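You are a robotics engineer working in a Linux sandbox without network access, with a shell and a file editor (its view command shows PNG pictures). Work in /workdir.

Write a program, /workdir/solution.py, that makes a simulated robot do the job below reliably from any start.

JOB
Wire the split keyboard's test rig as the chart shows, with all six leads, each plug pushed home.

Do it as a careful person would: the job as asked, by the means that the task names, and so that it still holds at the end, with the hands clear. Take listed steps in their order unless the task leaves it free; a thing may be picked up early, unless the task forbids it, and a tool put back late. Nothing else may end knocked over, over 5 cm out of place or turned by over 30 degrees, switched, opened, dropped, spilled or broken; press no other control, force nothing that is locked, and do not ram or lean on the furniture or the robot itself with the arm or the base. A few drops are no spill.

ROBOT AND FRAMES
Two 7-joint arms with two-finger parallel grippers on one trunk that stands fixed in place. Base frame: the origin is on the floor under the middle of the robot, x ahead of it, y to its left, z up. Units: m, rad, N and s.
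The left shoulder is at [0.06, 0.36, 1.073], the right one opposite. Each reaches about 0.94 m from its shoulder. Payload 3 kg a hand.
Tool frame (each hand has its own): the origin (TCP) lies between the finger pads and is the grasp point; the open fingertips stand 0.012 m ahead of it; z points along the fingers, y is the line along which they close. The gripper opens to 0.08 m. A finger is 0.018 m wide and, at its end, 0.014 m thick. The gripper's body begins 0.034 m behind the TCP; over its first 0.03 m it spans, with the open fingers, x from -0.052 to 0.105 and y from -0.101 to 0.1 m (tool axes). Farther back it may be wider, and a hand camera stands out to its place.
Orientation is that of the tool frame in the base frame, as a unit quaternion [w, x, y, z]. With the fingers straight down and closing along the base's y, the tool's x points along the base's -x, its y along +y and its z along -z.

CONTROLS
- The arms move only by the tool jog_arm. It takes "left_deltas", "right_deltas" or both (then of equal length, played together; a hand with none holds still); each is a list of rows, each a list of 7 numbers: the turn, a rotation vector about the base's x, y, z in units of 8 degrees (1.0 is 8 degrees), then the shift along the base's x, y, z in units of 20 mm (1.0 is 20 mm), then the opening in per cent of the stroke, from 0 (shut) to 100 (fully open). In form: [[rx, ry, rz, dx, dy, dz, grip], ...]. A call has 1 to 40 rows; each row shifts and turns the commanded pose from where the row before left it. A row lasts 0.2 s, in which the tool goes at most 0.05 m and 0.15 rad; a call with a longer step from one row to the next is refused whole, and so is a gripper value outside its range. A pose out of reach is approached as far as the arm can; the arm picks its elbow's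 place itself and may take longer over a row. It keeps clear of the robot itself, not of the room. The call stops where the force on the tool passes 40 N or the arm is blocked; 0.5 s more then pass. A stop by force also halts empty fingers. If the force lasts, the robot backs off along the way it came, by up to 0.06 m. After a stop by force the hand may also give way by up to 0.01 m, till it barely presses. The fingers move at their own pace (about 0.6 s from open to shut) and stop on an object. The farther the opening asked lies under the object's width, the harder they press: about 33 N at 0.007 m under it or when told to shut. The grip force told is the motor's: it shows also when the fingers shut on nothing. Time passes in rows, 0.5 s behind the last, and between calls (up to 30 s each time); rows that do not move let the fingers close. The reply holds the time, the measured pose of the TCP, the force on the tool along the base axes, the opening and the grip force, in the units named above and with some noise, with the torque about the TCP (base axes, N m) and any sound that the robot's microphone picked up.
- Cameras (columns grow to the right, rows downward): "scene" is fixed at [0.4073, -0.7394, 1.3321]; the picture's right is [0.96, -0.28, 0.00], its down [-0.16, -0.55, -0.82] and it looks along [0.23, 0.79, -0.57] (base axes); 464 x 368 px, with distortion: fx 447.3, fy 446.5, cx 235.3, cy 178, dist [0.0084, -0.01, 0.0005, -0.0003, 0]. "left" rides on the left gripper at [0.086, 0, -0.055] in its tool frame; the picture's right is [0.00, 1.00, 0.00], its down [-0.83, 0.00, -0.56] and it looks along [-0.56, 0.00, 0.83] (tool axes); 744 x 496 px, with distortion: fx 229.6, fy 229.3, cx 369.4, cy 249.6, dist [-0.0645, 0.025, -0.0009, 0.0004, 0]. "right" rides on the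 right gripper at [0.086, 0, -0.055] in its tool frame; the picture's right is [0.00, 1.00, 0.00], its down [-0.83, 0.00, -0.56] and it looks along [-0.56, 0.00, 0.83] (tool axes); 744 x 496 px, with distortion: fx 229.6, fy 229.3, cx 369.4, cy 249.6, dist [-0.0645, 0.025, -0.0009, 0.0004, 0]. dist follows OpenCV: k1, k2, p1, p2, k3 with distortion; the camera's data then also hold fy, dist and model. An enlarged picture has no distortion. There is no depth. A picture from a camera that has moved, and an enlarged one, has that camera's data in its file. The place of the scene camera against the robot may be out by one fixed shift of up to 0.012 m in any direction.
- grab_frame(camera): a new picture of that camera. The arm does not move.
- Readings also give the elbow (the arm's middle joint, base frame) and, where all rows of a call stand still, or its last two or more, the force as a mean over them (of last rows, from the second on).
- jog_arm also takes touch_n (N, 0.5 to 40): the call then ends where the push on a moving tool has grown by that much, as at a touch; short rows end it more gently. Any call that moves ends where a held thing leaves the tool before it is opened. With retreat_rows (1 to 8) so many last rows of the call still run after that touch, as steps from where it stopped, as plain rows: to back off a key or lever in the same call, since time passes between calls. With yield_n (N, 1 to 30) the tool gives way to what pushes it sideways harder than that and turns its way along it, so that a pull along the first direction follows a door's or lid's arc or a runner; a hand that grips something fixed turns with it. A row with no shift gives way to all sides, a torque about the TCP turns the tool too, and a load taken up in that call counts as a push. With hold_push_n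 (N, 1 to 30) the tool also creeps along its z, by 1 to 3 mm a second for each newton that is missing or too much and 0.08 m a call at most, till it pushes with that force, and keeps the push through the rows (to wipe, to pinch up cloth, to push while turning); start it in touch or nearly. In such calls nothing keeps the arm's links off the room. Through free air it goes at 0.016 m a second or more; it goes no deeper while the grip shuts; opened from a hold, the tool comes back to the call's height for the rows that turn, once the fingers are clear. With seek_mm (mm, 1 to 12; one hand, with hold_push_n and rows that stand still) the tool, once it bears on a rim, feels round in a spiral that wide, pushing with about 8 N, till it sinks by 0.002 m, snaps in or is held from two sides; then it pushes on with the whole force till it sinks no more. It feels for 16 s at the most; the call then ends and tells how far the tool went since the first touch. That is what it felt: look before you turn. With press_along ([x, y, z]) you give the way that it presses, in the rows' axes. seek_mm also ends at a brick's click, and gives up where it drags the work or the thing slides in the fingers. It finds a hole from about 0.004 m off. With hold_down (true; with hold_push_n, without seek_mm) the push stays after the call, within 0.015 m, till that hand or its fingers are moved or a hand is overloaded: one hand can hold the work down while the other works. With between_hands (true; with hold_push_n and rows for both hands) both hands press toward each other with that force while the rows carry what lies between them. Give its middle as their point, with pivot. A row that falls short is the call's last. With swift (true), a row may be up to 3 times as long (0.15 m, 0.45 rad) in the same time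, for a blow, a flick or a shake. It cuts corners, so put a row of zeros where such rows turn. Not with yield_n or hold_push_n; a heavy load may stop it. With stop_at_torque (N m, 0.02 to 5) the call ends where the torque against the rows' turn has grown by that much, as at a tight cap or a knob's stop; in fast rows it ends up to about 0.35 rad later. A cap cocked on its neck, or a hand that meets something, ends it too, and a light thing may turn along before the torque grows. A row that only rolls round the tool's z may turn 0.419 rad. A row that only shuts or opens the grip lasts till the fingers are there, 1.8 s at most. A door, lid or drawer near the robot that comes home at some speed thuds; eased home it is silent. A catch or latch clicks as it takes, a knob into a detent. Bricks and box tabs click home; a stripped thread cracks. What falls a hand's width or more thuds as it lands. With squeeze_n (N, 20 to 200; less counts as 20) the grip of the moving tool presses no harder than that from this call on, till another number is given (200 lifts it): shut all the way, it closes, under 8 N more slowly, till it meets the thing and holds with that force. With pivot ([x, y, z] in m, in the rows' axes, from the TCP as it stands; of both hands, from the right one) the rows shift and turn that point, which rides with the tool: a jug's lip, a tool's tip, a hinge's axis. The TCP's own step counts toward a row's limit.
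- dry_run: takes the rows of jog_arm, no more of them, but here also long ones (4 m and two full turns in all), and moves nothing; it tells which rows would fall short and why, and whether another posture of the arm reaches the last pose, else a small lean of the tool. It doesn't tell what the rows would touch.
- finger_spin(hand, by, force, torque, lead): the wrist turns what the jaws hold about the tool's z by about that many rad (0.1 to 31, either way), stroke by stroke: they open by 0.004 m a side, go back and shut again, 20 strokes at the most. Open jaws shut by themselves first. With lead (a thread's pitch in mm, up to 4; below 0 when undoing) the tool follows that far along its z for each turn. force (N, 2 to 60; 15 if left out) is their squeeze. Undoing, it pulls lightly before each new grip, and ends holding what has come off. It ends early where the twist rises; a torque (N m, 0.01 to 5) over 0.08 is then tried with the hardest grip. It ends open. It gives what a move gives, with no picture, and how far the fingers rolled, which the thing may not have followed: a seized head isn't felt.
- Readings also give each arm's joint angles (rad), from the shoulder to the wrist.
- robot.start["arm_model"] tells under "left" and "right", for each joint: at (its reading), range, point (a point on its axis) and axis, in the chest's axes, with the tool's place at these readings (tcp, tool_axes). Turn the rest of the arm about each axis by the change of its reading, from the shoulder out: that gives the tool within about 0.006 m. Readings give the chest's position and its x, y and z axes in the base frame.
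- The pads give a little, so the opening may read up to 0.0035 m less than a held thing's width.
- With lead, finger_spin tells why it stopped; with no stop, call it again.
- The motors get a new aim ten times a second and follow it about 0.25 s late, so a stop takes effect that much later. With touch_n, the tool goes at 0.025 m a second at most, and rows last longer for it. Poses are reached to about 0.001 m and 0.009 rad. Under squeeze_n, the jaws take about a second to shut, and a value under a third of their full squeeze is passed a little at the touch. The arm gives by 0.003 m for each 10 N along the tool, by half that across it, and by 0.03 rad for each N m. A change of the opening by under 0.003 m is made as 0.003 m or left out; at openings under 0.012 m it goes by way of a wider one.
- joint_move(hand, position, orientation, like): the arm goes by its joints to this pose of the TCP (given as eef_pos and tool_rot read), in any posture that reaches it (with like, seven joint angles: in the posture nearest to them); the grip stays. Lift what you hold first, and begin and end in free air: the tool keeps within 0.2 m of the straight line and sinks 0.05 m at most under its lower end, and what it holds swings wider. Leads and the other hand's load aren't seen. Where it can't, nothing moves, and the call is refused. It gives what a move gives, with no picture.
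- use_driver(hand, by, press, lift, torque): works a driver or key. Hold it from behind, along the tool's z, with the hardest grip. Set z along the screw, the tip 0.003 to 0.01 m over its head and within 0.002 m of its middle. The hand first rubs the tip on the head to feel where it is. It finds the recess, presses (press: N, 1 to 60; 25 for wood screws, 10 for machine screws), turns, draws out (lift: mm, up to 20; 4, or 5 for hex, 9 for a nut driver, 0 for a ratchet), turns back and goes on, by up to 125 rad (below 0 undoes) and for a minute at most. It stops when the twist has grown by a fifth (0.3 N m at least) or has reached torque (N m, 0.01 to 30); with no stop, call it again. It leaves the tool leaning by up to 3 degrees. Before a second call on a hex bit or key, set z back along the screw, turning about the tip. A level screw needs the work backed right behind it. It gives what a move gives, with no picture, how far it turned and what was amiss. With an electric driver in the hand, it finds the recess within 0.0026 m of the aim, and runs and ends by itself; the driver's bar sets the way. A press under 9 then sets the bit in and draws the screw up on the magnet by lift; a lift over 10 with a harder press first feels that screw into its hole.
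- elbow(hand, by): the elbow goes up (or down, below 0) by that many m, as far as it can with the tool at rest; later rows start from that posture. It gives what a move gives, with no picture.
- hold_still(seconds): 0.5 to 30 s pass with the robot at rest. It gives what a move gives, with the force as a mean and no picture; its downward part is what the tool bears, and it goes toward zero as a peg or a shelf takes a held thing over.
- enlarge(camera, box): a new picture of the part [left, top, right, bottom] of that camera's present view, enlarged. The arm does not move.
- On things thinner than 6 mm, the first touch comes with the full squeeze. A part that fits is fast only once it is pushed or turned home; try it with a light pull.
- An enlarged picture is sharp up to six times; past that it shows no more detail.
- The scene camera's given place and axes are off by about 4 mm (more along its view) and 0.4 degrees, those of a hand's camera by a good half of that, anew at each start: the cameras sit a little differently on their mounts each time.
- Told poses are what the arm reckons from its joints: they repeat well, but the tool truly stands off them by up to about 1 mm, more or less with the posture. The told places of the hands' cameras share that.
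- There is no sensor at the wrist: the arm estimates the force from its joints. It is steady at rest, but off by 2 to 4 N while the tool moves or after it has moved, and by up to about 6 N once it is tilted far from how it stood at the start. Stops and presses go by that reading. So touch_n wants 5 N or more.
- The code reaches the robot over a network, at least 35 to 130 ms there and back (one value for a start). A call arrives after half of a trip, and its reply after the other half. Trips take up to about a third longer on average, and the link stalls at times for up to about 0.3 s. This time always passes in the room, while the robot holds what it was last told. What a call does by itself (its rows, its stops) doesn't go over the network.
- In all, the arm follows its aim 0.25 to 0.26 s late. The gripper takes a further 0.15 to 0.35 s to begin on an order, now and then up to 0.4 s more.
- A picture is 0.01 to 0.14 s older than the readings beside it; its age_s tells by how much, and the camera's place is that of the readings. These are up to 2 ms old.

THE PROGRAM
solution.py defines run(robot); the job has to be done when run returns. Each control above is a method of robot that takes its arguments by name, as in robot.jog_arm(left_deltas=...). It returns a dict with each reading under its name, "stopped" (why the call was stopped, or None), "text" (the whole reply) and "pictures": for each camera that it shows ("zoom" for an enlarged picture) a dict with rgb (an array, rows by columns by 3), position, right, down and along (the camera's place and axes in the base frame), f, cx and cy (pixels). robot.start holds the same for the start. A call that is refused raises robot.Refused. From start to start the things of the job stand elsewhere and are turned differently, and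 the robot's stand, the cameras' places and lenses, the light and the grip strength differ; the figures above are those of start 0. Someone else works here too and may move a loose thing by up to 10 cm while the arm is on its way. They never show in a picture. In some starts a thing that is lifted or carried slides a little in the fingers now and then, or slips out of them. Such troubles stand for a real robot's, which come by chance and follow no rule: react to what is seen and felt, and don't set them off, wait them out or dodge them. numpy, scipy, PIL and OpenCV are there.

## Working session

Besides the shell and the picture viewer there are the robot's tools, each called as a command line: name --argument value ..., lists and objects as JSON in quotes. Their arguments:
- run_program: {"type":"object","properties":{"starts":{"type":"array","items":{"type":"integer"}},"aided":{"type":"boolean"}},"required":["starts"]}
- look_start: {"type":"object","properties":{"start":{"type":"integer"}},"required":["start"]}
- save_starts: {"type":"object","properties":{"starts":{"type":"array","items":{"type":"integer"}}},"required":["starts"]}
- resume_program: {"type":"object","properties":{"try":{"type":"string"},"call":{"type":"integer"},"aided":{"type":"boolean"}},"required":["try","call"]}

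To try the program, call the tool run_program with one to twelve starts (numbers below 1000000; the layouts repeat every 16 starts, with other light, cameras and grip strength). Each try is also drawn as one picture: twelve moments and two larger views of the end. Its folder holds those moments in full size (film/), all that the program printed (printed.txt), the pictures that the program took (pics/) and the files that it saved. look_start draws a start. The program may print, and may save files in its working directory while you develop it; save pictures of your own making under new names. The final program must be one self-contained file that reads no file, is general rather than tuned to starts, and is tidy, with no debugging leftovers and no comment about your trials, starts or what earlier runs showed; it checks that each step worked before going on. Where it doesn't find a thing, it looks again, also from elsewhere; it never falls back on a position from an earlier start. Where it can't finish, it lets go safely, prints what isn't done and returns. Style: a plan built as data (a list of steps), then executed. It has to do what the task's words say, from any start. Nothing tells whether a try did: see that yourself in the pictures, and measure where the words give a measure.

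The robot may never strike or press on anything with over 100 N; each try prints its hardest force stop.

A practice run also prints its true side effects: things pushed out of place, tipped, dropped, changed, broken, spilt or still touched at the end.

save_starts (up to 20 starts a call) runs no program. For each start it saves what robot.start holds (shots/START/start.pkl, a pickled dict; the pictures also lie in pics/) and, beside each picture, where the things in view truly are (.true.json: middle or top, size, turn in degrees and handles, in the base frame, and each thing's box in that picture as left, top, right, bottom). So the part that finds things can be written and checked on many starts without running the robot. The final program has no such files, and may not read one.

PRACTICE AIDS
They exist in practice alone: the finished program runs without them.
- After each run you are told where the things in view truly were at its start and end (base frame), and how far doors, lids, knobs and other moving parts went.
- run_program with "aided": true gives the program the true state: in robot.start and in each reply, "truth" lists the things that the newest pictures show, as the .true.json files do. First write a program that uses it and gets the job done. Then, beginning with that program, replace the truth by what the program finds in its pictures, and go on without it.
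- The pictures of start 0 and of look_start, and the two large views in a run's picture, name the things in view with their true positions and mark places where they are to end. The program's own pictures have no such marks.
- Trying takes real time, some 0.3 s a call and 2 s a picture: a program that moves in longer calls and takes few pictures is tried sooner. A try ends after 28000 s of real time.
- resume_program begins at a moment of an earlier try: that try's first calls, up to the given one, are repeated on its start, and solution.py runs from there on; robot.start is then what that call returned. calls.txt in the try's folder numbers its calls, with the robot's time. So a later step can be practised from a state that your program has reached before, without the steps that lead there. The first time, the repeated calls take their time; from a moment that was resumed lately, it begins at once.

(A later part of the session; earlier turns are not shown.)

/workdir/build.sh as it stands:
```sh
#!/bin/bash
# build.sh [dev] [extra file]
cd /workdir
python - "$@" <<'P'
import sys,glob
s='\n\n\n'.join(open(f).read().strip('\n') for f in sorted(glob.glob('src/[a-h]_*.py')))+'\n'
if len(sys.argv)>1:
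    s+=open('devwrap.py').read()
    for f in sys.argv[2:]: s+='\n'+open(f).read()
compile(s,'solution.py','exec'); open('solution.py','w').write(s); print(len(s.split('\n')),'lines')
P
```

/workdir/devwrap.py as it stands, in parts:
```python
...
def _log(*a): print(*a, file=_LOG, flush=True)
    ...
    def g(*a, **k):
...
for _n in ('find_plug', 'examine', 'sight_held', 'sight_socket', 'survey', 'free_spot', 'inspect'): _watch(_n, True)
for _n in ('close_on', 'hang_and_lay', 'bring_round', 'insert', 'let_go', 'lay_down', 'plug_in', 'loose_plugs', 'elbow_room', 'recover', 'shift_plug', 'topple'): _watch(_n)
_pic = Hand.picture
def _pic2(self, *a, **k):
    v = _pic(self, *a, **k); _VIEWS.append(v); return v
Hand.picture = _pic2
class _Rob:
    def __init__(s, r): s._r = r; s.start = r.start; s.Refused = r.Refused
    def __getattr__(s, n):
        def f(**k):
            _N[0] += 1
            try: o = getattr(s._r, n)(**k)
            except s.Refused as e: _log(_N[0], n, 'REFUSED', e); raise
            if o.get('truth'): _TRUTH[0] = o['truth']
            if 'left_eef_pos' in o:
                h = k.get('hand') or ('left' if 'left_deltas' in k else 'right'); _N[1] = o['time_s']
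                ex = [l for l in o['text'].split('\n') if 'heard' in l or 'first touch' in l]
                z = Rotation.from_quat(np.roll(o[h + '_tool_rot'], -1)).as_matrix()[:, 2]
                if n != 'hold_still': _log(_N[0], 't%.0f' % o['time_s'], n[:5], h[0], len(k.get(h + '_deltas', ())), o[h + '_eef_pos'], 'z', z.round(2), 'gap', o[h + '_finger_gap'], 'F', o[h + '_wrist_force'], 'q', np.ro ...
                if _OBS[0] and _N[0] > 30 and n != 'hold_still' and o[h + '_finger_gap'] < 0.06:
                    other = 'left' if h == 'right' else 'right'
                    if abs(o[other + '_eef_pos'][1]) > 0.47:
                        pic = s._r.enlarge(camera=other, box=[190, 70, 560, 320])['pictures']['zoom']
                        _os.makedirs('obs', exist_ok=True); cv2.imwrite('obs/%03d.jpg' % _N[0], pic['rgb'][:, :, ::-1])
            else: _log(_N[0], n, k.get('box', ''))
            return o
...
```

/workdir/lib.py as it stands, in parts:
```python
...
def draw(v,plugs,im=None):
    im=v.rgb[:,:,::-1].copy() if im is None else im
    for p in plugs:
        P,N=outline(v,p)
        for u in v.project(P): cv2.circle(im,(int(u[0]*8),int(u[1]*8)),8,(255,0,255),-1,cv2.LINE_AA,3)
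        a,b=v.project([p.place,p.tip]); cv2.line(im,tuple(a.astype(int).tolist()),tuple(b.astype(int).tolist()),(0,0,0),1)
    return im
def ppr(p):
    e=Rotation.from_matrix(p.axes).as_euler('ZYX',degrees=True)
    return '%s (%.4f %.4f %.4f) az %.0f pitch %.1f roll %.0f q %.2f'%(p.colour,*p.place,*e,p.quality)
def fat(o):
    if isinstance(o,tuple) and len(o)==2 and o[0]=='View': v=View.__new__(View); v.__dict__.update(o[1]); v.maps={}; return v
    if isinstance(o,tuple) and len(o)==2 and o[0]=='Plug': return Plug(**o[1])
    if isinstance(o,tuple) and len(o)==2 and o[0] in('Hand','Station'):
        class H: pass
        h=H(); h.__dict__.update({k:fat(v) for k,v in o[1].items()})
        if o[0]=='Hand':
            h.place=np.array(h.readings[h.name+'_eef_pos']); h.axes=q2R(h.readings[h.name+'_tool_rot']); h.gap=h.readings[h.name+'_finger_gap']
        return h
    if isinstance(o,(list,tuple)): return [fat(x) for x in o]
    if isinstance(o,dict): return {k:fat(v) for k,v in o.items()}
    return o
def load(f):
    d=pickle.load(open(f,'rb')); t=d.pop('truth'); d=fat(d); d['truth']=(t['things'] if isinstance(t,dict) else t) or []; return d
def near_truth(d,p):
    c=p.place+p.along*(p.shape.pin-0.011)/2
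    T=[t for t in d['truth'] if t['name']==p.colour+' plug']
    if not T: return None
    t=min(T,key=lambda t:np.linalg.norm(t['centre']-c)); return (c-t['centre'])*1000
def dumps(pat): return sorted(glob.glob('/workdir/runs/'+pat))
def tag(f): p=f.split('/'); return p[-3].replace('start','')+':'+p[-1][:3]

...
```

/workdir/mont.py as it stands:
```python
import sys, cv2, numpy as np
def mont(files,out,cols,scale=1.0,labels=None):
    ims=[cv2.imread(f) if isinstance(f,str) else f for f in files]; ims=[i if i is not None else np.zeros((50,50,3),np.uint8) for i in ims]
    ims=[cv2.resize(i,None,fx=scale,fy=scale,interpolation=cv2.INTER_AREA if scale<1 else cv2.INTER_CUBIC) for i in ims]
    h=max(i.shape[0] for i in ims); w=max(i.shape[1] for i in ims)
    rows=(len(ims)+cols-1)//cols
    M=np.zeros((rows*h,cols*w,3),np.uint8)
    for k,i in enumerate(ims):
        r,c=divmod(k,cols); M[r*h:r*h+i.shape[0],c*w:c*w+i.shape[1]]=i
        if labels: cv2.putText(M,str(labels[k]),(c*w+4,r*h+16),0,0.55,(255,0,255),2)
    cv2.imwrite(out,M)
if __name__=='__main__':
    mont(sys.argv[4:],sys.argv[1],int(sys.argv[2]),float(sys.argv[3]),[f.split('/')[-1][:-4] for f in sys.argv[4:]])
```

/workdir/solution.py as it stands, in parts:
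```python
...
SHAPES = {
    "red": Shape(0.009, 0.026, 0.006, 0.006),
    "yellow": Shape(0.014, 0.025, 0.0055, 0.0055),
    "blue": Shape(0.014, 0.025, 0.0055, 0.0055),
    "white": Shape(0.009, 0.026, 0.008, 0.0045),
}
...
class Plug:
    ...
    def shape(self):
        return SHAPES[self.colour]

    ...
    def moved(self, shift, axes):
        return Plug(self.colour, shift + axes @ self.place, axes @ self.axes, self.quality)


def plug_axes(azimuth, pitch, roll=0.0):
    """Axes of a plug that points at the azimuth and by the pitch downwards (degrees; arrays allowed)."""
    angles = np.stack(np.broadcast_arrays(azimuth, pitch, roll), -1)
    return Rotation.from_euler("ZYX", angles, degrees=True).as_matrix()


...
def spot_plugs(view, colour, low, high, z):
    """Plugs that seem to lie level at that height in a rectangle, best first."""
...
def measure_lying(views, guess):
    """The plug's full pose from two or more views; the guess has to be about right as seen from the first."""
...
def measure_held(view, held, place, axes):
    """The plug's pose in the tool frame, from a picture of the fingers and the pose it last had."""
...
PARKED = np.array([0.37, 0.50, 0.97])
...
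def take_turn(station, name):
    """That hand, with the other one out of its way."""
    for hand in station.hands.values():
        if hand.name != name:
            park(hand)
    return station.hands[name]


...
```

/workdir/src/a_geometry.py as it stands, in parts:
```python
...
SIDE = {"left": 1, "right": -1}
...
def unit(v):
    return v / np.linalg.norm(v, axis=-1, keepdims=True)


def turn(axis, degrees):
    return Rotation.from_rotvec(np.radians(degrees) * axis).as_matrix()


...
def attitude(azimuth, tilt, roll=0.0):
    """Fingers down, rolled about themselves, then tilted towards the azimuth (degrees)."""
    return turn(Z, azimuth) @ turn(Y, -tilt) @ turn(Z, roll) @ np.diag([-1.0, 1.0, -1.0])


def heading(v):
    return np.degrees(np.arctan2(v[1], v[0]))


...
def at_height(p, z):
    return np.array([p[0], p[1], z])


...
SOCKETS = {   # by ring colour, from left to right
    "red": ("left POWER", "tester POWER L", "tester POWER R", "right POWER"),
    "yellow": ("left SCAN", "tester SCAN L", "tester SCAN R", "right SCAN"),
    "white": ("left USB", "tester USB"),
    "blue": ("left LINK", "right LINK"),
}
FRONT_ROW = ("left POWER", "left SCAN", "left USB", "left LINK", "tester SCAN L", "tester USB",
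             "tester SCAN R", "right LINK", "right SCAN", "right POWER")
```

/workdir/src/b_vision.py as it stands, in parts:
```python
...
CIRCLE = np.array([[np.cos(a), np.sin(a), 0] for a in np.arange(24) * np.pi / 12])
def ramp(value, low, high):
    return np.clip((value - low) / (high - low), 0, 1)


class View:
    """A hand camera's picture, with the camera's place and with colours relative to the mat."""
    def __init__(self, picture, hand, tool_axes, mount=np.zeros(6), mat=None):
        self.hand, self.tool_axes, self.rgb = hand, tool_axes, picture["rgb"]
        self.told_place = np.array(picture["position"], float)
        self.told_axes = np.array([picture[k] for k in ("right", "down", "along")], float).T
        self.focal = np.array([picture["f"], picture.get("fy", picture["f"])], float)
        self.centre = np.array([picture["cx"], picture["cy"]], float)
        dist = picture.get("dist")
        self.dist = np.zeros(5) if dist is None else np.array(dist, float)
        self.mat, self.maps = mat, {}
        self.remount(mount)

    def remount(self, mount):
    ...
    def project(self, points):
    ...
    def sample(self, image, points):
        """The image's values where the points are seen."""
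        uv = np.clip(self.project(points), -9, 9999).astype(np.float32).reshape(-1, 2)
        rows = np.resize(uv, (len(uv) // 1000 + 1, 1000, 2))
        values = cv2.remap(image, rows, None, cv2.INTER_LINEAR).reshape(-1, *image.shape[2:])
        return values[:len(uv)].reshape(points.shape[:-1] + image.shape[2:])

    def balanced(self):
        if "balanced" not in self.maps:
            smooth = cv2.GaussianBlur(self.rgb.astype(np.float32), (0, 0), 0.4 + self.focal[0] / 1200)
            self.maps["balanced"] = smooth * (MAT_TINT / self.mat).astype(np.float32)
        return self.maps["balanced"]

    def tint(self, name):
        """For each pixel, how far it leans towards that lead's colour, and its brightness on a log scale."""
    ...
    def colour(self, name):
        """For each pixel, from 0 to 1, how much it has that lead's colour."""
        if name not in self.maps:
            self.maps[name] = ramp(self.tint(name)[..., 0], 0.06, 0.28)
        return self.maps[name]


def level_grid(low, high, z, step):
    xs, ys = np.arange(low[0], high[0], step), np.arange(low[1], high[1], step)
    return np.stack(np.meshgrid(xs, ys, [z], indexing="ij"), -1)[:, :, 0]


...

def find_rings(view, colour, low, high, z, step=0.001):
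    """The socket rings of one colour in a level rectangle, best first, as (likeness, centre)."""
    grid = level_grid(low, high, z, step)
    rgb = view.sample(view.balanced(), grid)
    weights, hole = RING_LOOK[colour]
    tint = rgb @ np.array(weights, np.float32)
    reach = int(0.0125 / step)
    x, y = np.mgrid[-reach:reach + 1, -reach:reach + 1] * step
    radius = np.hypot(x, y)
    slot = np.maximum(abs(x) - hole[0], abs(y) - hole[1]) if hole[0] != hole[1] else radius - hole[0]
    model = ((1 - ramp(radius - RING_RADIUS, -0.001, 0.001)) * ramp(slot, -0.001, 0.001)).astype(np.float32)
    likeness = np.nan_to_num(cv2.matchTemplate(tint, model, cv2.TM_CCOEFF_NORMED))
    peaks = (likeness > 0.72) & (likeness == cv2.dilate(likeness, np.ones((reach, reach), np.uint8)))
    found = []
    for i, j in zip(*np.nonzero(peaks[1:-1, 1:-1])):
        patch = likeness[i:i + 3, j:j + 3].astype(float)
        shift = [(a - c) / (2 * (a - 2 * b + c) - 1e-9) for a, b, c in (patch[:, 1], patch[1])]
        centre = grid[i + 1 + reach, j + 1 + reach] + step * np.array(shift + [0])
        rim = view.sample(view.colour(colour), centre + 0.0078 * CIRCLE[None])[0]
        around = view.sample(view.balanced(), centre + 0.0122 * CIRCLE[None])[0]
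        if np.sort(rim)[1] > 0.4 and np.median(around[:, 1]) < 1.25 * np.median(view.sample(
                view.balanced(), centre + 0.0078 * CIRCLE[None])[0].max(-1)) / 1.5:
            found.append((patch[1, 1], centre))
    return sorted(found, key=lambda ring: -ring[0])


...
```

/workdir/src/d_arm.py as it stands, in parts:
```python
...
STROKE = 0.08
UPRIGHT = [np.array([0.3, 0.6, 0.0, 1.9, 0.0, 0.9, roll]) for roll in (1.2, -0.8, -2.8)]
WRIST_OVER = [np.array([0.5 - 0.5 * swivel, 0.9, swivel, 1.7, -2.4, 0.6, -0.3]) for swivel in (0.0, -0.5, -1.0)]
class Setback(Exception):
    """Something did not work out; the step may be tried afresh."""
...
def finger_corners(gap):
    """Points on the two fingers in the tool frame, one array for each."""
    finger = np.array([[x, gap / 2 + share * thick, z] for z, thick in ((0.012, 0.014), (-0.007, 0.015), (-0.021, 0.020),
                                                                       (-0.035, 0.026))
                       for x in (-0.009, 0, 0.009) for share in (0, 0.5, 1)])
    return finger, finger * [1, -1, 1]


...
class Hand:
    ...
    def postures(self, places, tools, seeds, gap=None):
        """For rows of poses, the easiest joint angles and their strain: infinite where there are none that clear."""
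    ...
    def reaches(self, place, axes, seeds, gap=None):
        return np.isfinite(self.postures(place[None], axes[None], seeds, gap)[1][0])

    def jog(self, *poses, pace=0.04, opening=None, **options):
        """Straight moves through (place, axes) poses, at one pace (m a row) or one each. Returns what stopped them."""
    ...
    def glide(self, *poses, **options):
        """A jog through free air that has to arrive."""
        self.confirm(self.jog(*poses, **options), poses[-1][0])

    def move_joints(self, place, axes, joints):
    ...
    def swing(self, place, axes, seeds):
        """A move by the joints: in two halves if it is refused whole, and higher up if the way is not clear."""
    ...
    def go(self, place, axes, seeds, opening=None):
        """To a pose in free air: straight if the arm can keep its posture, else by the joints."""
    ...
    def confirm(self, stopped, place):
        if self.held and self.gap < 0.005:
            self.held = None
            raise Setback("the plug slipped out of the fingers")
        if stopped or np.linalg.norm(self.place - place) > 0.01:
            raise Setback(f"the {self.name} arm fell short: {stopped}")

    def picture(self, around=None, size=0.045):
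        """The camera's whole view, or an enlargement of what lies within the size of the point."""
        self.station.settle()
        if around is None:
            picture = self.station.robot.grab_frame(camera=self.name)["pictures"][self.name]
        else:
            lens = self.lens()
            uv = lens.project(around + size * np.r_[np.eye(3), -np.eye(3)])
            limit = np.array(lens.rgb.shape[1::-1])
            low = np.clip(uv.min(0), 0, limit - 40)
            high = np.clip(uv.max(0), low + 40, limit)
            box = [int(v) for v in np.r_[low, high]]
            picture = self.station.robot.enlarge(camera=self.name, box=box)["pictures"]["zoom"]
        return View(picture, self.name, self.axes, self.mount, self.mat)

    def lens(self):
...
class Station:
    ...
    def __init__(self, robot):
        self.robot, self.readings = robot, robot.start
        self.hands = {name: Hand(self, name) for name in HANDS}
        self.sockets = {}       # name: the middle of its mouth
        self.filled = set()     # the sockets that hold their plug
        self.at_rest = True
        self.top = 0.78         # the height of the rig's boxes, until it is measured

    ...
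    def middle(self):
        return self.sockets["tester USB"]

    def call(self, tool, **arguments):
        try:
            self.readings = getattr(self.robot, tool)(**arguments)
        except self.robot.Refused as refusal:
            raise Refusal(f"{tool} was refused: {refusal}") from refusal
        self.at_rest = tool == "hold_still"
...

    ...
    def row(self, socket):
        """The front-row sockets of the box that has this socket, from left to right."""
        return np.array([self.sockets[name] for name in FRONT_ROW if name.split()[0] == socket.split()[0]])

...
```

View /workdir/view/a.png

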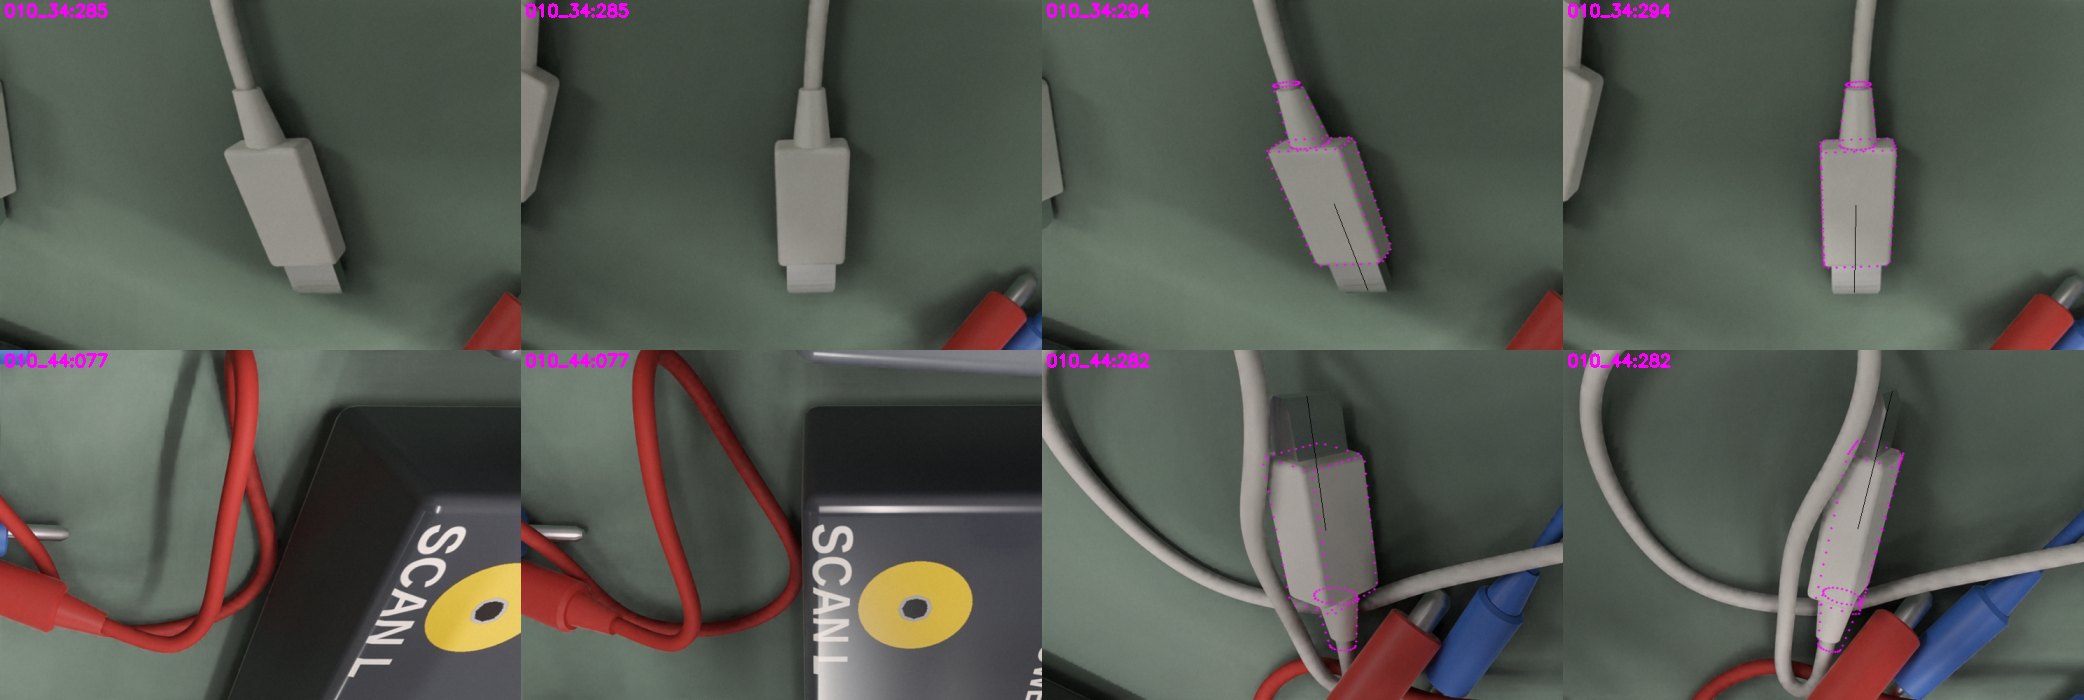

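```bash
cd /workdir; python - <<'P'
s=open('src/a_geometry.py').read()
s+='''

def box_of(socket):
    return socket.split()[0]
'''
open('src/a_geometry.py','w').write(s.replace('\n\n\n\ndef box_of','\n\n\ndef box_of'))

s=open('src/b_vision.py').read()
s=s.replace("""        self.mat, self.maps = mat, {}
""","""        self.mat, self.maps = mat, {}
        self.hidden = []    # sets of points whose hulls block the view
""")
s=s.replace("""            self.maps[name] = ramp(self.tint(name)[..., 0], 0.06, 0.28)
""","""            self.maps[name] = ramp(self.tint(name)[..., 0], 0.06, 0.28)
            for points in self.hidden:
                cv2.fillConvexPoly(self.maps[name], cv2.convexHull(self.project(points).astype(np.int32)), 0)
""")
s=s.replace("""        rim = view.sample(view.colour(colour), centre + 0.0078 * CIRCLE[None])[0]
        around = view.sample(view.balanced(), centre + 0.0122 * CIRCLE[None])[0]
        if np.sort(rim)[1] > 0.4 and np.median(around[:, 1]) < 1.25 * np.median(view.sample(
                view.balanced(), centre + 0.0078 * CIRCLE[None])[0].max(-1)) / 1.5:
            found.append((patch[1, 1], centre))
""","""        rim, around = centre + 0.0078 * CIRCLE, centre + 0.0122 * CIRCLE
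        unbroken = np.sort(view.sample(view.colour(colour), rim))[1] > 0.4
        contrast = np.median(view.sample(view.balanced(), rim).max(-1)) \\
            - 1.2 * np.median(view.sample(view.balanced(), around)[:, 1])
        if unbroken and contrast > 0:
            found.append((patch[1, 1], centre))
""")
s=s.replace('''def find_rings(''','''def allow_for_shade(view, around):
    """Takes the brightness of the mat near that point as the view's measure."""
    near = view.sample(view.rgb, level_grid(around - 0.035, around + 0.035, around[2], 0.002)) / view.mat
    levels = near[np.ptp(near, axis=-1) < 0.08 * near[..., 1], 1]
    if len(levels) > 200:
        view.mat = view.mat * np.clip(np.median(levels), 0.5, 1.1)


def find_rings(''')
open('src/b_vision.py','w').write(s)

s=open('src/d_arm.py').read()
s=s.replace("""        self.confirm(self.jog(*poses, **options), poses[-1][0])
""","""        stopped = self.jog(*poses, **options)
        if not stopped and np.linalg.norm(self.place - poses[-1][0]) > 0.004:    # after a push the aim lies off the tool
            stopped = self.jog(poses[-1], pace=0.01)
        self.confirm(stopped, poses[-1][0])
""")
s=s.replace("""        return View(picture, self.name, self.axes, self.mount, self.mat)
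""","""        view = View(picture, self.name, self.axes, self.mount, self.mat)
        view.hidden = [self.place + (finger * [1.3, 1.04, 1] + 0.002 * Z) @ self.axes.T for finger in finger_corners(self.gap)]
        return view
""")
s=s.replace("""        self.filled = set()     # the sockets that hold their plug
""","""        self.filled = set()     # the sockets that hold their plug
        self.mirages = []       # where something seemed to be a plug but could not be measured as one
""")
s=s.replace("name.split()[0] == socket.split()[0]","box_of(name) == box_of(socket)")
open('src/d_arm.py','w').write(s)
P
cat > src/f_pick.py <<'P'
# ---------------------------------------------------------------- taking a plug

GRIP_BACK = 0.0175   # the grip, behind the body's front
GRIP_DEPTH = 0.0085  # the plug's axis, ahead of the TCP
CORD_HEIGHT = 0.004


@dataclass
class Lead:
    colour: str
    ends: tuple                 # its two sockets
    laid: np.ndarray = None     # where a plug of it was last laid down

    def anchor(self, station):
        """The mouth of the socket that already holds this lead, if there is one."""
        return next((station.sockets[end] for end in self.ends if end in station.filled), None)

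    def onward(self, station, socket):
        """Along y, the way from this socket to the lead's other one."""
        return np.sign(sum(station.sockets[end][1] - station.sockets[socket][1] for end in self.ends))


def grip_angles(socket, anchored):
    """Between fingers and plug, best first. Over the back row the hand has to slope; over a rising cord it must not."""
    if socket not in FRONT_ROW:
        return 62, 65, 68
    return (75, 79, 70) if anchored else (72, 76, 68)


def nominal_hold(colour, angle):
    along = turn(Y, -angle) @ Z
    place = GRIP_DEPTH * Z + along * (GRIP_BACK - SHAPES[colour].body / 2)
    return Plug(colour, place, np.c_[along, Y, np.cross(along, Y)])


def plugging_attitude(hand, held, socket):
    """The hand's attitude that sets the held plug upright in the socket, with its joint angles and their strain."""
    station = hand.station
    first, last = station.row(socket)[[0, -1]]
    swings = np.array([0, 6, -6, 12, -12, 18, -18] if held.is_round else [0, 2, -2, 4, -4])
    along = unit(held.along * [1, 0, 1])
    across = Y if held.is_round else unit(held.axes[:, 1] - along * (along @ held.axes[:, 1]))
    in_hand = np.array([along, across, np.cross(along, across)])
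    for lean in (0, 2, 4, 6):    # a slight lean lifts the hand off the box's edge
        tools = turn(Y, lean) @ plug_axes(heading(first - last) + 90 + swings, 90) @ in_hand
        places = station.sockets[socket] + [0.002, 0, -held.shape.pin] - tools @ held.tip
        joints, strain = hand.postures(places, tools, WRIST_OVER, 2 * held.shape.wide + 0.008)
        strain += abs(swings) / 30 + lean / 10
        if np.isfinite(strain).any():
            break
    best = strain.argmin()
    return tools[best], joints[best], strain[best]


def choose_hand(station, lead, socket, spot):
    """The hand that most easily reaches both the socket and the plug's place."""
    hold = nominal_hold(lead.colour, grip_angles(socket, lead.anchor(station) is not None)[0])

    def effort(hand):
        reach = hand.postures(at_height(spot, station.top + 0.06)[None], attitude(0, 15)[None], UPRIGHT, 0.02)[1][0]
        parked = abs(hand.place[1]) > PARKED[1] - 0.02
        return min(plugging_attitude(hand, hold, socket)[2], 10) + reach + 0.15 * parked - SIDE[hand.name] * spot[1]

    return take_turn(station, min(station.hands.values(), key=effort).name)


def cord_cover(view, points, colours=SOCKETS):
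    return np.max([view.sample(view.colour(name), points) for name in colours], axis=0)


def cover_beside(view, plug, bench, behind):
    """How much other leads cover the bench beside a finger-wide piece of the plug: (distances, shares)."""
    along, across = unit(plug.along * [1, 1, 0]), unit(np.cross(Z, plug.along))
    ahead, aside = np.meshgrid(np.linspace(-0.01, 0.01, 21) - behind, np.arange(0.0025, 0.028, 0.001))
    cover = 0
    for sign in (-1, 1):
        edge = at_height(plug.place, bench + CORD_HEIGHT / 2) + sign * plug.shape.wide * across
        points = edge + ahead[..., None] * along + sign * aside[..., None] * across
        in_sight = abs(unit(np.cross(points - view.place, plug.along)) @ (plug.place - view.place)) > plug.shape.wide + 0.003
        cover += (cord_cover(view, points) * in_sight).mean(1)
    return aside[:, 0], cover


def elbow_room(view, plug, bench):
    """How far to both sides of the plug's body the bench is bare of cords."""
    aside, cover = cover_beside(view, plug, bench, 0.005)
    return aside[np.argmax(np.r_[cover[:-1] > 0.15, True])]


def look_down(hand, y, azimuth):
    """A picture of the bench in front of the rig."""
    x, _, top = hand.station.middle
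    tilt, ahead = (-10, -0.16) if azimuth == 0 else (0, -0.15)
    hand.go(np.array([x + ahead, y, top + 0.13]), attitude(azimuth, tilt), UPRIGHT, STROKE)
    return hand.picture()


def loose_plugs(view, station, colour):
    x, y, _ = station.middle
    low, high = max(view.place[1] - 0.25, y - 0.33), min(view.place[1] + 0.25, y + 0.33)
    plugs = spot_plugs(view, colour, (x - 0.31, low), (x - 0.01, high), station.bench + SHAPES[colour].thin)
    return [plug for plug in plugs if plug.quality > 0.72
            and sum(np.linalg.norm(plug.place - mirage) < 0.015 for mirage in station.mirages) < 2]


def find_plug(station, lead, socket):
    """Looks for the plug that is to go into the socket. Returns a rough pose, and the view of the bench."""
    anchor, (x, y, _) = lead.anchor(station), station.middle
    between = np.mean([station.sockets[end][1] for end in lead.ends])
    spot = np.array([x - 0.12, between, station.bench]) if lead.laid is None else lead.laid
    hand = choose_hand(station, lead, socket, spot)
    facing = 0 if anchor is None else 180
    for shift, azimuth in ((0, facing), (0, 180 - facing), (0.12, 0), (-0.12, 0), (0.24, 0), (-0.24, 0)):
        if abs(spot[1] + shift - y) > 0.3:
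            continue
        view = look_down(hand, spot[1] + shift, azimuth)
        plugs = loose_plugs(view, station, lead.colour)
        if anchor is not None:
            plugs = [plug for plug in plugs if np.linalg.norm(plug.place - anchor) < 0.33]
        if plugs:
            break
    else:
        raise Setback(f"no loose {lead.colour} plug was found")
    plugs = [plug for plug in plugs if plug.quality > max(p.quality for p in plugs) - 0.2]
    if anchor is not None:
        return min(plugs, key=lambda p: np.linalg.norm(p.place - spot) - 0.06 * p.along @ unit(p.place - anchor)), view
    if lead.laid is None and len(SOCKETS[lead.colour]) > 2:    # of two like leads, the one on this side
        spot = max(plugs, key=lambda plug: (between - y) * plug.place[1]).place
    nearest = min(plugs, key=lambda plug: np.linalg.norm(plug.place - spot))
    pair = [plug for plug in plugs if np.linalg.norm(plug.place - nearest.place) < 0.08]
    return max(pair, key=lambda p: min(elbow_room(view, p, station.bench), 0.021)
               + 0.02 * lead.onward(station, socket) * p.place[1]), view


def examine(hand, guess):
    """Measures a lying plug from two sides. Returns it, or None, and the view from most nearly above."""
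    station, axes, views = hand.station, attitude(heading(guess.along), 8), []
    over = guess.place + 0.06 * guess.along + 0.09 * Z
    over[0] = min(over[0], station.middle[0] - 0.06)
    inward = axes[:, 1] * np.sign(axes[:, 1] @ (station.middle - 0.2 * X - over))
    for aside in (0.07, -0.005):
        hand.go(over + aside * inward, axes, UPRIGHT, STROKE)
        views.insert(0, hand.picture(guess.place, 0.045))
        allow_for_shade(views[0], guess.place)
    seen = spot_plugs(views[0], guess.colour, guess.place - 0.035, guess.place + 0.035, guess.place[2])
    if seen:
        plug = measure_lying(views, min(seen, key=lambda p: np.linalg.norm(p.place - guess.place) - 0.03 * p.quality))
        if plug.quality > 0.35:
            return plug, views[0]
    station.mirages.append(guess.place)
    return None, views[0]


def lowest_fingertip(place, axes, gap):
    return (place + np.concatenate(finger_corners(gap)) @ axes.T)[:, 2].min()


def grasp_pose(station, plug, angle):
    """The hand's pose for gripping a lying plug, with the camera on the cord's side."""
    across = unit(np.cross(Z, plug.along))
    fingers = np.cos(np.radians(angle)) * plug.along + np.sin(np.radians(angle)) * np.cross(across, plug.along)
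    axes = np.c_[np.cross(across, fingers), across, fingers]
    place = plug.place + plug.along * (plug.shape.body / 2 - GRIP_BACK) - GRIP_DEPTH * fingers
    return place + Z * max(station.bench - 0.0005 - lowest_fingertip(place, axes, 0.02), 0), axes


def close_on(hand, plug, place, axes, opening, gaps):
    """Comes down gently around the plug and shuts the fingers. Says whether they now hold it, by the gap they leave."""
    hand.go(place + 0.06 * Z, axes, UPRIGHT, opening)
    hand.glide((place + 0.018 * Z, axes), pace=0.015)
    hand.jog((place + 0.004 * Z, axes), (place, axes), pace=(0.004, 0.001), touch_n=7)
    if hand.place[2] < place[2] + 0.003:
        hand.jog(opening=0)
        if gaps[0] < hand.gap < gaps[1]:
            held = plug.moved(-hand.axes.T @ hand.place, hand.axes.T)
            along = unit(held.along * [1, 0, 1])
            hand.held = Plug(plug.colour, held.place * [1, 0, 1], np.c_[along, Y, np.cross(along, Y)])
            return True
        hand.jog(opening=opening)
    hand.glide((place + 0.06 * Z, axes), pace=0.015)
    return False


def grip_for_plugging(hand, lead, socket, plug, room):
    """Says whether the plug could be gripped at an angle that suits the socket."""
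    width = 2 * plug.shape.wide
    opening = width + 2 * np.clip(room - 0.016, 0.004, 0.009)
    for angle in grip_angles(socket, lead.anchor(hand.station) is not None):
        place, axes = grasp_pose(hand.station, plug, angle)
        if hand.reaches(place, axes, UPRIGHT, opening) and \
                np.isfinite(plugging_attitude(hand, nominal_hold(lead.colour, angle), socket)[2]):
            return close_on(hand, plug, place, axes, opening, (width - 0.0028, width + 0.0006))
    return False


def grip_for_shifting(hand, plug, view):
    """Pinches the plug somewhere along its length, with the fingertips above the cords around it."""
    bench, opening = hand.station.bench, 2 * plug.shape.wide + 0.008

    def crowding(behind):
        aside, cover = cover_beside(view, plug, bench, behind)
        return cover[aside < 0.019].mean() + 4 * abs(behind)

    for behind in sorted((0, 0.012, -0.012, 0.023), key=crowding):
        place = plug.place - behind * plug.along + (GRIP_DEPTH - 0.001) * Z
        place[2] = max(place[2], bench + CORD_HEIGHT + 0.0115)
        for azimuth in heading(plug.along) + np.array([0, 180]):
            if hand.reaches(place, attitude(azimuth, 0), UPRIGHT, opening):
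                if close_on(hand, plug, place, attitude(azimuth, 0), opening, (0.004, opening - 0.003)):
                    return True
                break
    return False


def free_spot(view, station, colour, wished, room, lying=None):
    """Where near the wished place a plug can lie with that much room from the other leads."""
    grid = level_grid(wished - [0.12, 0.16, 0], wished + [0.12, 0.16, 0], station.bench + CORD_HEIGHT / 2, 0.0015)
    cover = cord_cover(view, grid, [name for name in SOCKETS if name != colour])
    if lying is not None:
        beside = abs((grid - lying.place) @ unit(np.cross(Z, lying.along))) > 0.02
        cover = np.maximum(cover, beside * cord_cover(view, grid, [colour]))
    free = 0.0015 * cv2.distanceTransform((cv2.blur(cover, (3, 3)) < 0.4).astype(np.uint8), cv2.DIST_L2, 3)
    offset, detour = grid - station.middle, abs(grid - wished)
    barred = (abs(offset[..., 0] + 0.155) > 0.085) | (abs(offset[..., 1]) > 0.25) | (detour > [0.06, 0.12, 1]).any(-1)
    cost = 0.25 * np.maximum(1 - free / room, 0) + np.linalg.norm(detour * [1.8, 1, 0], axis=-1) + barred
    return grid.reshape(-1, 3)[cost.argmin()]


def lay_down(hand, lead, view=None, lying=None, roll=0):
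    """Lays the held plug on a free part of the bench, so that it can be gripped for plugging in."""
    station, anchor, held = hand.station, lead.anchor(hand.station), hand.held
    x, y, top = station.middle
    azimuth = 0 if anchor is None and (hand.axes @ held.along)[0] > 0.3 else 180
    wished = np.array([x - (0.19 if azimuth else 0.09), np.clip(hand.place[1], y - 0.2, y + 0.2), station.bench])
    if anchor is not None:    # a flat plug lies flat where its cord runs straight out from the socket
        wished[1] = anchor[1] + np.clip(hand.place[1] - anchor[1], -0.1, 0.1) * held.is_round
    spot = wished if view is None else free_spot(view, station, lead.colour, wished, 0.034, lying)
    if anchor is not None:
        azimuth = heading(spot - anchor)
    tilt = np.clip(np.degrees(np.arcsin(held.along[2])), 0, 25) * (lying is None)
    axes = attitude(azimuth + 180 * (held.along[0] > 0), tilt)
    height = max(hand.place[2], top + 0.07)
    above = at_height(spot - axes @ held.place, height)
    hand.glide((at_height(hand.place, height), hand.axes), (above, hand.axes), pace=0.02)
    hand.go(above, axes, UPRIGHT)
    axes = axes @ turn(X, roll)
    place = at_height(above, station.bench + 0.018 + 0.0008 * abs(roll))
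    hand.glide((above, axes), (place + 0.025 * Z, axes), pace=0.02)
    hand.jog((place, axes), pace=0.003, touch_n=7)
    lead.laid = spot
    let_go(hand)


def let_go(hand):
    """Opens the fingers a little and draws them back, clear of the rig."""
    station, width, hand.held = hand.station, hand.gap, None
    hand.jog(opening=min(max(width, 0.011) + 0.01, STROKE))
    back = hand.place - 0.035 * hand.axes[:, 2]
    if hand.axes[2, 2] < -0.65:
        hand.jog((back, hand.axes), (at_height(back, max(back[2], station.top + 0.06)), hand.axes), pace=(0.012, 0.03))
    else:
        away = np.array([min(back[0], station.middle[0] - 0.11), back[1], station.top + 0.07])
        hand.jog((back, hand.axes), (away, hand.axes), (away + 0.07 * Z, hand.axes), pace=(0.012, 0.025, 0.035))


def pick_up(station, lead, socket):
    """Grips the plug for this socket, first shifting it if it lies awkwardly. Returns the hand."""
    rolls, shifts = [0, 45, -45, 45, -45], 0
    for _ in range(5):
        guess, bench_view = find_plug(station, lead, socket)
        hand = choose_hand(station, lead, socket, guess.place)
        plug, view = examine(hand, guess)
        if plug is None:
            continue
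        on_edge = not plug.is_round and abs(plug.axes[2, 2]) < 0.82
        room = elbow_room(view, plug, station.bench)
        if not on_edge and (room > 0.017 or shifts > 1) and grip_for_plugging(hand, lead, socket, plug, room):
            return hand
        if grip_for_shifting(hand, plug, view):
            lay_down(hand, lead, bench_view, plug, rolls.pop(0) if on_edge else 0)
        shifts += 1
    raise Setback("the plug could not be gripped")
P
cat > src/g_insert.py <<'P'
# ---------------------------------------------------------------- carrying and plugging in

def upright_attitude(hand, socket):
    """The hand's attitude and joint angles for setting the held plug in the socket."""
    tool, joints, strain = plugging_attitude(hand, hand.held, socket)
    if np.isinf(strain):
        raise Setback("the plug sits too crooked for its socket")
    return tool, joints


def hang_and_lay(hand, lead, socket):
    """Lifts the whole lead free and lays its other plug down again, pointing away from the socket."""
    station, axes, mouth = hand.station, hand.axes, hand.station.sockets[socket]
    aside = (0.13 if hand.held.is_round else -0.02) * lead.onward(station, socket)
    wished = np.array([station.middle[0] - 0.2, mouth[1] + aside, station.bench])
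    above = at_height(wished, station.bench + 0.42)
    hand.glide((hand.place + 0.03 * Z, axes), (at_height(0.5 * (hand.place + above), station.bench + 0.2), axes),
               (above, axes), pace=(0.012, 0.022, 0.03))
    lead.laid = landing = free_spot(hand.picture(), station, lead.colour, wished, 0.055)
    tool = upright_attitude(hand, socket)[0]
    away = unit((mouth - landing) * [1, 1, 0])
    above = at_height(landing - 0.045 * X - 0.02 * away, above[2])
    hand.swing(above, attitude(180, 10), UPRIGHT[-1:])
    hand.swing(above - 0.02 * Z, tool, WRIST_OVER)
    hand.glide(*[(at_height(above + ahead * away, station.bench + height), tool)
                 for ahead, height in ((0, 0.33), (0.05, 0.27), (0.14, 0.15))], pace=0.015)


def bring_round(hand, socket):
    """Lifts a plug whose lead is already plugged in at its other end, and sets it upright."""
    station = hand.station
    place = np.array([station.middle[0] - 0.12, hand.place[1], station.top + 0.1])
    hand.glide((hand.place + 0.03 * Z, hand.axes), (place, hand.axes), pace=(0.012, 0.022))
    tool, joints = upright_attitude(hand, socket)
    if hand.axes[0, 0] < 0.7:
        hand.swing(place, attitude(180, 10), UPRIGHT[-1:])
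    hand.swing(place, tool, [joints])


def sight_held(hand):
    """Measures how the plug sits between the fingers now."""
    view = hand.picture(hand.place + hand.axes @ hand.held.place, 0.025)
    plug = measure_held(view, hand.held, hand.place, hand.axes)
    if plug.quality < 0.3:
        raise Setback("the plug was not made out between the fingers")
    hand.held = plug


def sight_socket(hand, socket):
    """The socket's place as this camera sees it now. If its box has been moved, all its sockets follow."""
    station, known = hand.station, hand.station.sockets[socket]
    fellows = [name for name in station.sockets if box_of(name) == box_of(socket)]
    for size in (0.065, 0.14):
        view, shifts = hand.picture(known, size), []
        for colour, names in SOCKETS.items():
            for likeness, centre in find_rings(view, colour, known - size, known + size, known[2], size / 130):
                name = min(names, key=lambda n: np.linalg.norm(station.sockets[n] - centre))
                if likeness > 0.8 and name in fellows and name not in station.filled:
                    shifts += [centre - station.sockets[name]] * (3 if name == socket else 1)
        if shifts:
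            shift = np.median(shifts, axis=0)
            if np.linalg.norm(shift) > 0.002:
                station.sockets.update({name: station.sockets[name] + shift for name in fellows})
            return known + shift
    return known


def push_home(hand):
    """Pushes the held plug straight down, harder and harder. Says whether it was heard to snap home."""
    for force in (12, 19, 26):
        if "snap" in hand.station.readings["text"]:
            break
        hand.jog((hand.place - 0.05 * Z, hand.axes), pace=0.003, touch_n=force)
    return "snap" in hand.station.readings["text"]


def feel_for_hole(hand):
    """Lets the pin feel round on the socket's rim. Says whether it found a way in."""
    return hand.station.call("jog_arm", hold_push_n=9, seek_mm=4, press_along=[0, 0, -1],
                             **{f"{hand.name}_deltas": [[0] * 7] * 3})


def insert(hand, lead, socket):
    """Aims the plug at the socket by sight and pushes it home; where that fails, also by feel."""
    station = hand.station
    aside = 0.018 * lead.onward(station, socket)    # from here the cord does not hide the socket
    for by_feel in (False, False, True, True):
        tool = upright_attitude(hand, socket)[0]
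        hover = station.sockets[socket] + [-0.035, aside, 0.025] - tool @ hand.held.tip
        height = np.clip(hand.place[2], hover[2], hover[2] + 0.06)
        hand.glide((at_height(hover, height), tool), (hover, tool), pace=0.02)
        sight_held(hand)
        mouth = sight_socket(hand, socket)
        tool = upright_attitude(hand, socket)[0]
        touch = mouth - tool @ hand.held.tip
        hand.glide((touch + 0.016 * Z, tool), (touch + 0.004 * Z, tool), pace=(0.01, 0.004))
        if (not by_feel or feel_for_hole(hand)) and push_home(hand):
            station.filled.add(socket)
            return
        hand.glide((at_height(hand.place, touch[2] + 0.022), hand.axes), pace=0.006)
    raise Setback("the plug did not go home")


def plug_in(station, lead, socket):
    hand = pick_up(station, lead, socket)
    if lead.anchor(station) is None:
        hang_and_lay(hand, lead, socket)
    else:
        bring_round(hand, socket)
    insert(hand, lead, socket)
    let_go(hand)
P
python - <<'P'
s=open('/workdir/devwrap.py').read()
s=s.replace("""    v = _pic(self, *a, **k); _VIEWS.append(v); return v""","""    v = _pic(self, *a, **k)
    for o in _VIEWS[:-6]: o.maps = {}
    _VIEWS.append(v); return v""")
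s=s.replace("'shift_plug', 'topple')","'grip_for_shifting', 'grip_for_plugging', 'push_home', 'feel_for_hole')")
s=s.replace("""            else: _log(_N[0], n, k.get('box', ''))""","""                if k.get('touch_n', 0) >= 26 and 'snap' not in o['text']:
                    c = s.start['pictures']['scene']; p = (np.array(o[h + '_eef_pos']) - c['position']) @ np.array([c[a] for a in ('right', 'down', 'along')]).T
                    u, v = int(c['cx'] + c['f'] * p[0] / p[2]), int(c['cy'] + c['f'] * p[1] / p[2])
                    pic = s._r.enlarge(camera='scene', box=[u - 35, v - 28, u + 35, v + 28])['pictures']['zoom']
                    _os.makedirs('obs', exist_ok=True); cv2.imwrite('obs/%03d.jpg' % _N[0], pic['rgb'][:, :, ::-1])
            else: _log(_N[0], n, k.get('box', ''))""")
s=s.replace("'STOP %s' % o['stopped'] if o['stopped'] else '', *ex)","'STOP %s' % o['stopped'] if o['stopped'] else '', 'T%d' % k['touch_n'] if 'touch_n' in k else '', *ex)")
open('/workdir/devwrap.py','w').write(s)
s=open('/workdir/lib.py').read()
s=s.replace("v.__dict__.update(o[1]); v.maps={}","v.hidden=[]; v.__dict__.update(o[1]); v.maps={}")
open('/workdir/lib.py','w').write(s)
P
./build.sh dev; python -m pyflakes solution.py 2>/dev/null | head
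```

```text
1336 lines
```

```bash
cd /workdir; cat > t17.py <<'P'
from lib import *
for f in dumps('010_*/dump/*examine*'):
    d=load(f); g=d['args'][1]; V=d['views'][::-1]
    if len(V)<2 or (g.colour!='white' and hash(f)%4): continue
    if g.colour=='white' and d['result'] and abs(d['result'][0].axes[2,2])<0.6 and hash(f)%4: continue
    m=V[0].mat[1]
    for v in V: allow_for_shade(v,g.place)
    seen=spot_plugs(V[0],g.colour,g.place-0.035,g.place+0.035,g.place[2])
    if not seen: print(tag(f),'none'); continue
    p=measure_lying(V,min(seen,key=lambda p: np.linalg.norm(p.place-g.place)-0.03*p.quality))
    e=near_truth(d,p)
    print(tag(f),'%.2f'%(V[0].mat[1]/m),'%.2f'%seen[0].quality,ppr(p),None if e is None else e.round(1),'was q%.2f'%(d['result'][0].quality if d['result'] else 0),'room %.4f'%elbow_room(V[0],p,0.74))
P
python t17.py; cat > t18.py <<'P'
from lib import *
ims=[];lab=[]
for pat in ('010_start34/dump/152_find*','010_start34/dump/198_find*','010_start34/dump/543_find*','010_start33/dump/166_find*','010_start33/dump/072_find*','010_start44/dump/18?_find*'):
    f=dumps(pat)[0]; d=load(f); st=d['after'][0]; v=d['views'][-1]; h=st.hands[v.hand]; col=d['args'][1]['colour']
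    st.middle=st.sockets['tester USB']; st.bench=st.top-0.04; st.mirages=[]
    v.hidden=[h.place+(fi*[1.3,1.04,1]+0.002*Z)@h.axes.T for fi in finger_corners(h.gap)]
    P=loose_plugs(v,st,col); im=draw(v,P)
    for pts in v.hidden: cv2.polylines(im,[cv2.convexHull(v.project(pts).astype(np.int32))],True,(0,255,255))
    print(tag(f),[(ppr(p),round(elbow_room(v,p,st.bench),4)) for p in P])
    p=d['result'][0]; w=np.array([st.middle[0]-(0.19 if p.along[0]<0 else 0.09),p.place[1],st.bench])
    for room,c in ((0.034,(255,0,255)),(0.055,(255,255,0))):
        sp=free_spot(v,st,col,w,room,p if room<0.04 else None)
        cv2.polylines(im,[v.project(sp+0.024*CIRCLE).astype(np.int32)],True,c)
    ims.append(im); lab.append(tag(f))
mont(ims,'view/a.png',3,0.8,lab)
P
python t18.py
```

```text
010_33:172 0.91 0.59 white (0.7861 0.3284 0.7795) az -165 pitch 40.8 roll 92 q 0.35 [123.8 257.6  36.1] was q0.00 room 0.0045
010_33:181 none
010_33:190 none
010_33:199 none
010_34:083 1.10 1.00 red (0.6999 0.0066 0.7500) az 166 pitch 22.3 roll 0 q 0.78 [ 0.8  0.4 -0.6] was q0.78 room 0.0055
010_34:285 0.70 0.98 white (0.6924 -0.0477 0.7459) az 32 pitch 0.4 roll -3 q 0.69 [-0.4 -0.2  1.9] was q0.00 room 0.0275
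010_34:294 0.79 0.98 white (0.6925 -0.0478 0.7455) az 32 pitch -0.5 roll -2 q 0.70 [-0.3 -0.4  1.5] was q0.54 room 0.0275
010_34:326 1.10 1.00 white (0.5806 0.0952 0.7440) az 122 pitch 0.6 roll -2 q 0.74 [ 0.1 -0.7 -1. ] was q0.74 room 0.0205
010_34:521 0.78 1.00 yellow (0.6833 0.2431 0.7451) az 1 pitch -3.7 roll 0 q 0.79 [-1.2  1.1  0.2] was q0.79 room 0.0275
010_34:549 1.10 1.00 yellow (0.6178 0.1528 0.7456) az 151 pitch 3.4 roll 0 q 0.78 [ 0.5  0.5 -0.5] was q0.78 room 0.0035
010_34:644 0.63 1.00 blue (0.7009 0.0234 0.7467) az -4 pitch -3.4 roll 0 q 0.82 [-0.7  0.3  0.8] was q0.82 room 0.0175
010_35:043 0.63 1.00 red (0.6564 0.0456 0.7449) az 17 pitch 1.1 roll 0 q 0.80 [-0.6  2.3 -1. ] was q0.79 room 0.0275
010_35:093 0.71 1.00 red (0.6912 -0.2094 0.7458) az 25 pitch 0.9 roll 0 q 0.79 [-0.7  2.2 -0.2] was q0.79 room 0.0275
010_35:147 0.74 1.00 white (0.7225 -0.1263 0.7438) az -10 pitch 1.2 roll 3 q 0.73 [ 0.5  1.9 -0.2] was q0.72 room 0.0265
010_35:181 1.10 1.00 white (0.6155 0.0484 0.7434) az 108 pitch -0.4 roll -2 q 0.74 [-0.2  0.5 -0.6] was q0.76 room 0.0275
010_35:262 0.78 0.96 white (0.6466 0.0017 0.7479) az 34 pitch 0.6 roll -100 q 0.63 [ 0.8  0.1 -1.1] was q0.57 room 0.0275
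010_35:319 1.04 1.00 yellow (0.7363 0.1805 0.7449) az -20 pitch -3.3 roll -0 q 0.82 [ 0.7 -0.   0. ] was q0.82 room 0.0275
010_35:372 0.76 1.00 yellow (0.7008 -0.3649 0.7446) az 1 pitch -2.8 roll -0 q 0.76 [ -88.7 -299.9  -46.3] was q0.76 room 0.0275
010_35:493 1.05 1.00 blue (0.6146 -0.1555 0.7453) az 142 pitch 1.0 roll 0 q 0.78 [-1.6  1.4 -0.7] was q0.78 room 0.0275
010_35:523 1.02 1.00 blue (0.6233 -0.1657 0.7445) az 141 pitch -0.3 roll 0 q 0.78 [-1.9  2.2 -1.5] was q0.78 room 0.0275
010_44:123 1.10 0.94 red (0.6572 -0.0831 0.7512) az 175 pitch 24.5 roll 0 q 0.73 [-0.9  0.8  0.6] was q0.73 room 0.0045
010_44:208 0.97 1.00 red (0.5579 -0.2553 0.7462) az -148 pitch -0.5 roll 0 q 0.80 [-0.3  0.2  0.2] was q0.79 room 0.0195
010_44:234 0.71 1.00 white (0.6428 -0.1501 0.7447) az 19 pitch -0.6 roll -3 q 0.74 [-0.1  0.6  0.7] was q0.70 room 0.0265
010_44:295 1.10 1.00 white (0.5360 -0.0022 0.7448) az 143 pitch 2.7 roll -3 q 0.79 [-1.2  1.2 -0.1] was q0.79 room 0.0055
010_44:315 1.10 1.00 white (0.6547 0.0313 0.7444) az 171 pitch 1.3 roll -3 q 0.78 [-0.3  0.1  0.5] was q0.77 room 0.0275
010_34:152 [('red (0.6254 -0.0599 0.7453) az 0 pitch 0.0 roll 0 q 1.00', np.float64(0.0055)), ('red (0.6194 -0.1039 0.7453) az -10 pitch 0.0 roll 0 q 0.99', np.float64(0.0055)), ('red (0.6994 0.0101 0.7453) az 180 pitch 0.0 roll 0 q 0.94', np.float64(0.0075))]
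010_34:198 [('red (0.6034 -0.1519 0.7453) az -160 pitch 0.0 roll 0 q 1.00', np.float64(0.0275)), ('red (0.6974 0.0121 0.7453) az -170 pitch 0.0 roll 0 q 1.00', np.float64(0.0085))]
010_34:543 [('yellow (0.6174 0.1537 0.7448) az 150 pitch 0.0 roll 0 q 0.98', np.float64(0.0025)), ('yellow (0.7714 0.0457 0.7448) az -30 pitch 0.0 roll 0 q 0.81', np.float64(0.0155))]
010_33:166 [('white (0.6776 0.0306 0.7445) az 10 pitch 0.0 roll 0 q 1.00', np.float64(0.0235)), ('white (0.6636 0.0706 0.7445) az 10 pitch 0.0 roll 0 q 0.99', np.float64(0.0255))]
010_33:072 [('red (0.5756 0.2065 0.7460) az 160 pitch 0.0 roll 0 q 1.00', np.float64(0.0025))]
010_44:183 [('red (0.5430 -0.2793 0.7457) az -160 pitch 0.0 roll 0 q 1.00', np.float64(0.0035)), ('red (0.6550 -0.0773 0.7457) az -160 pitch 0.0 roll 0 q 1.00', np.float64(0.0025))]
```

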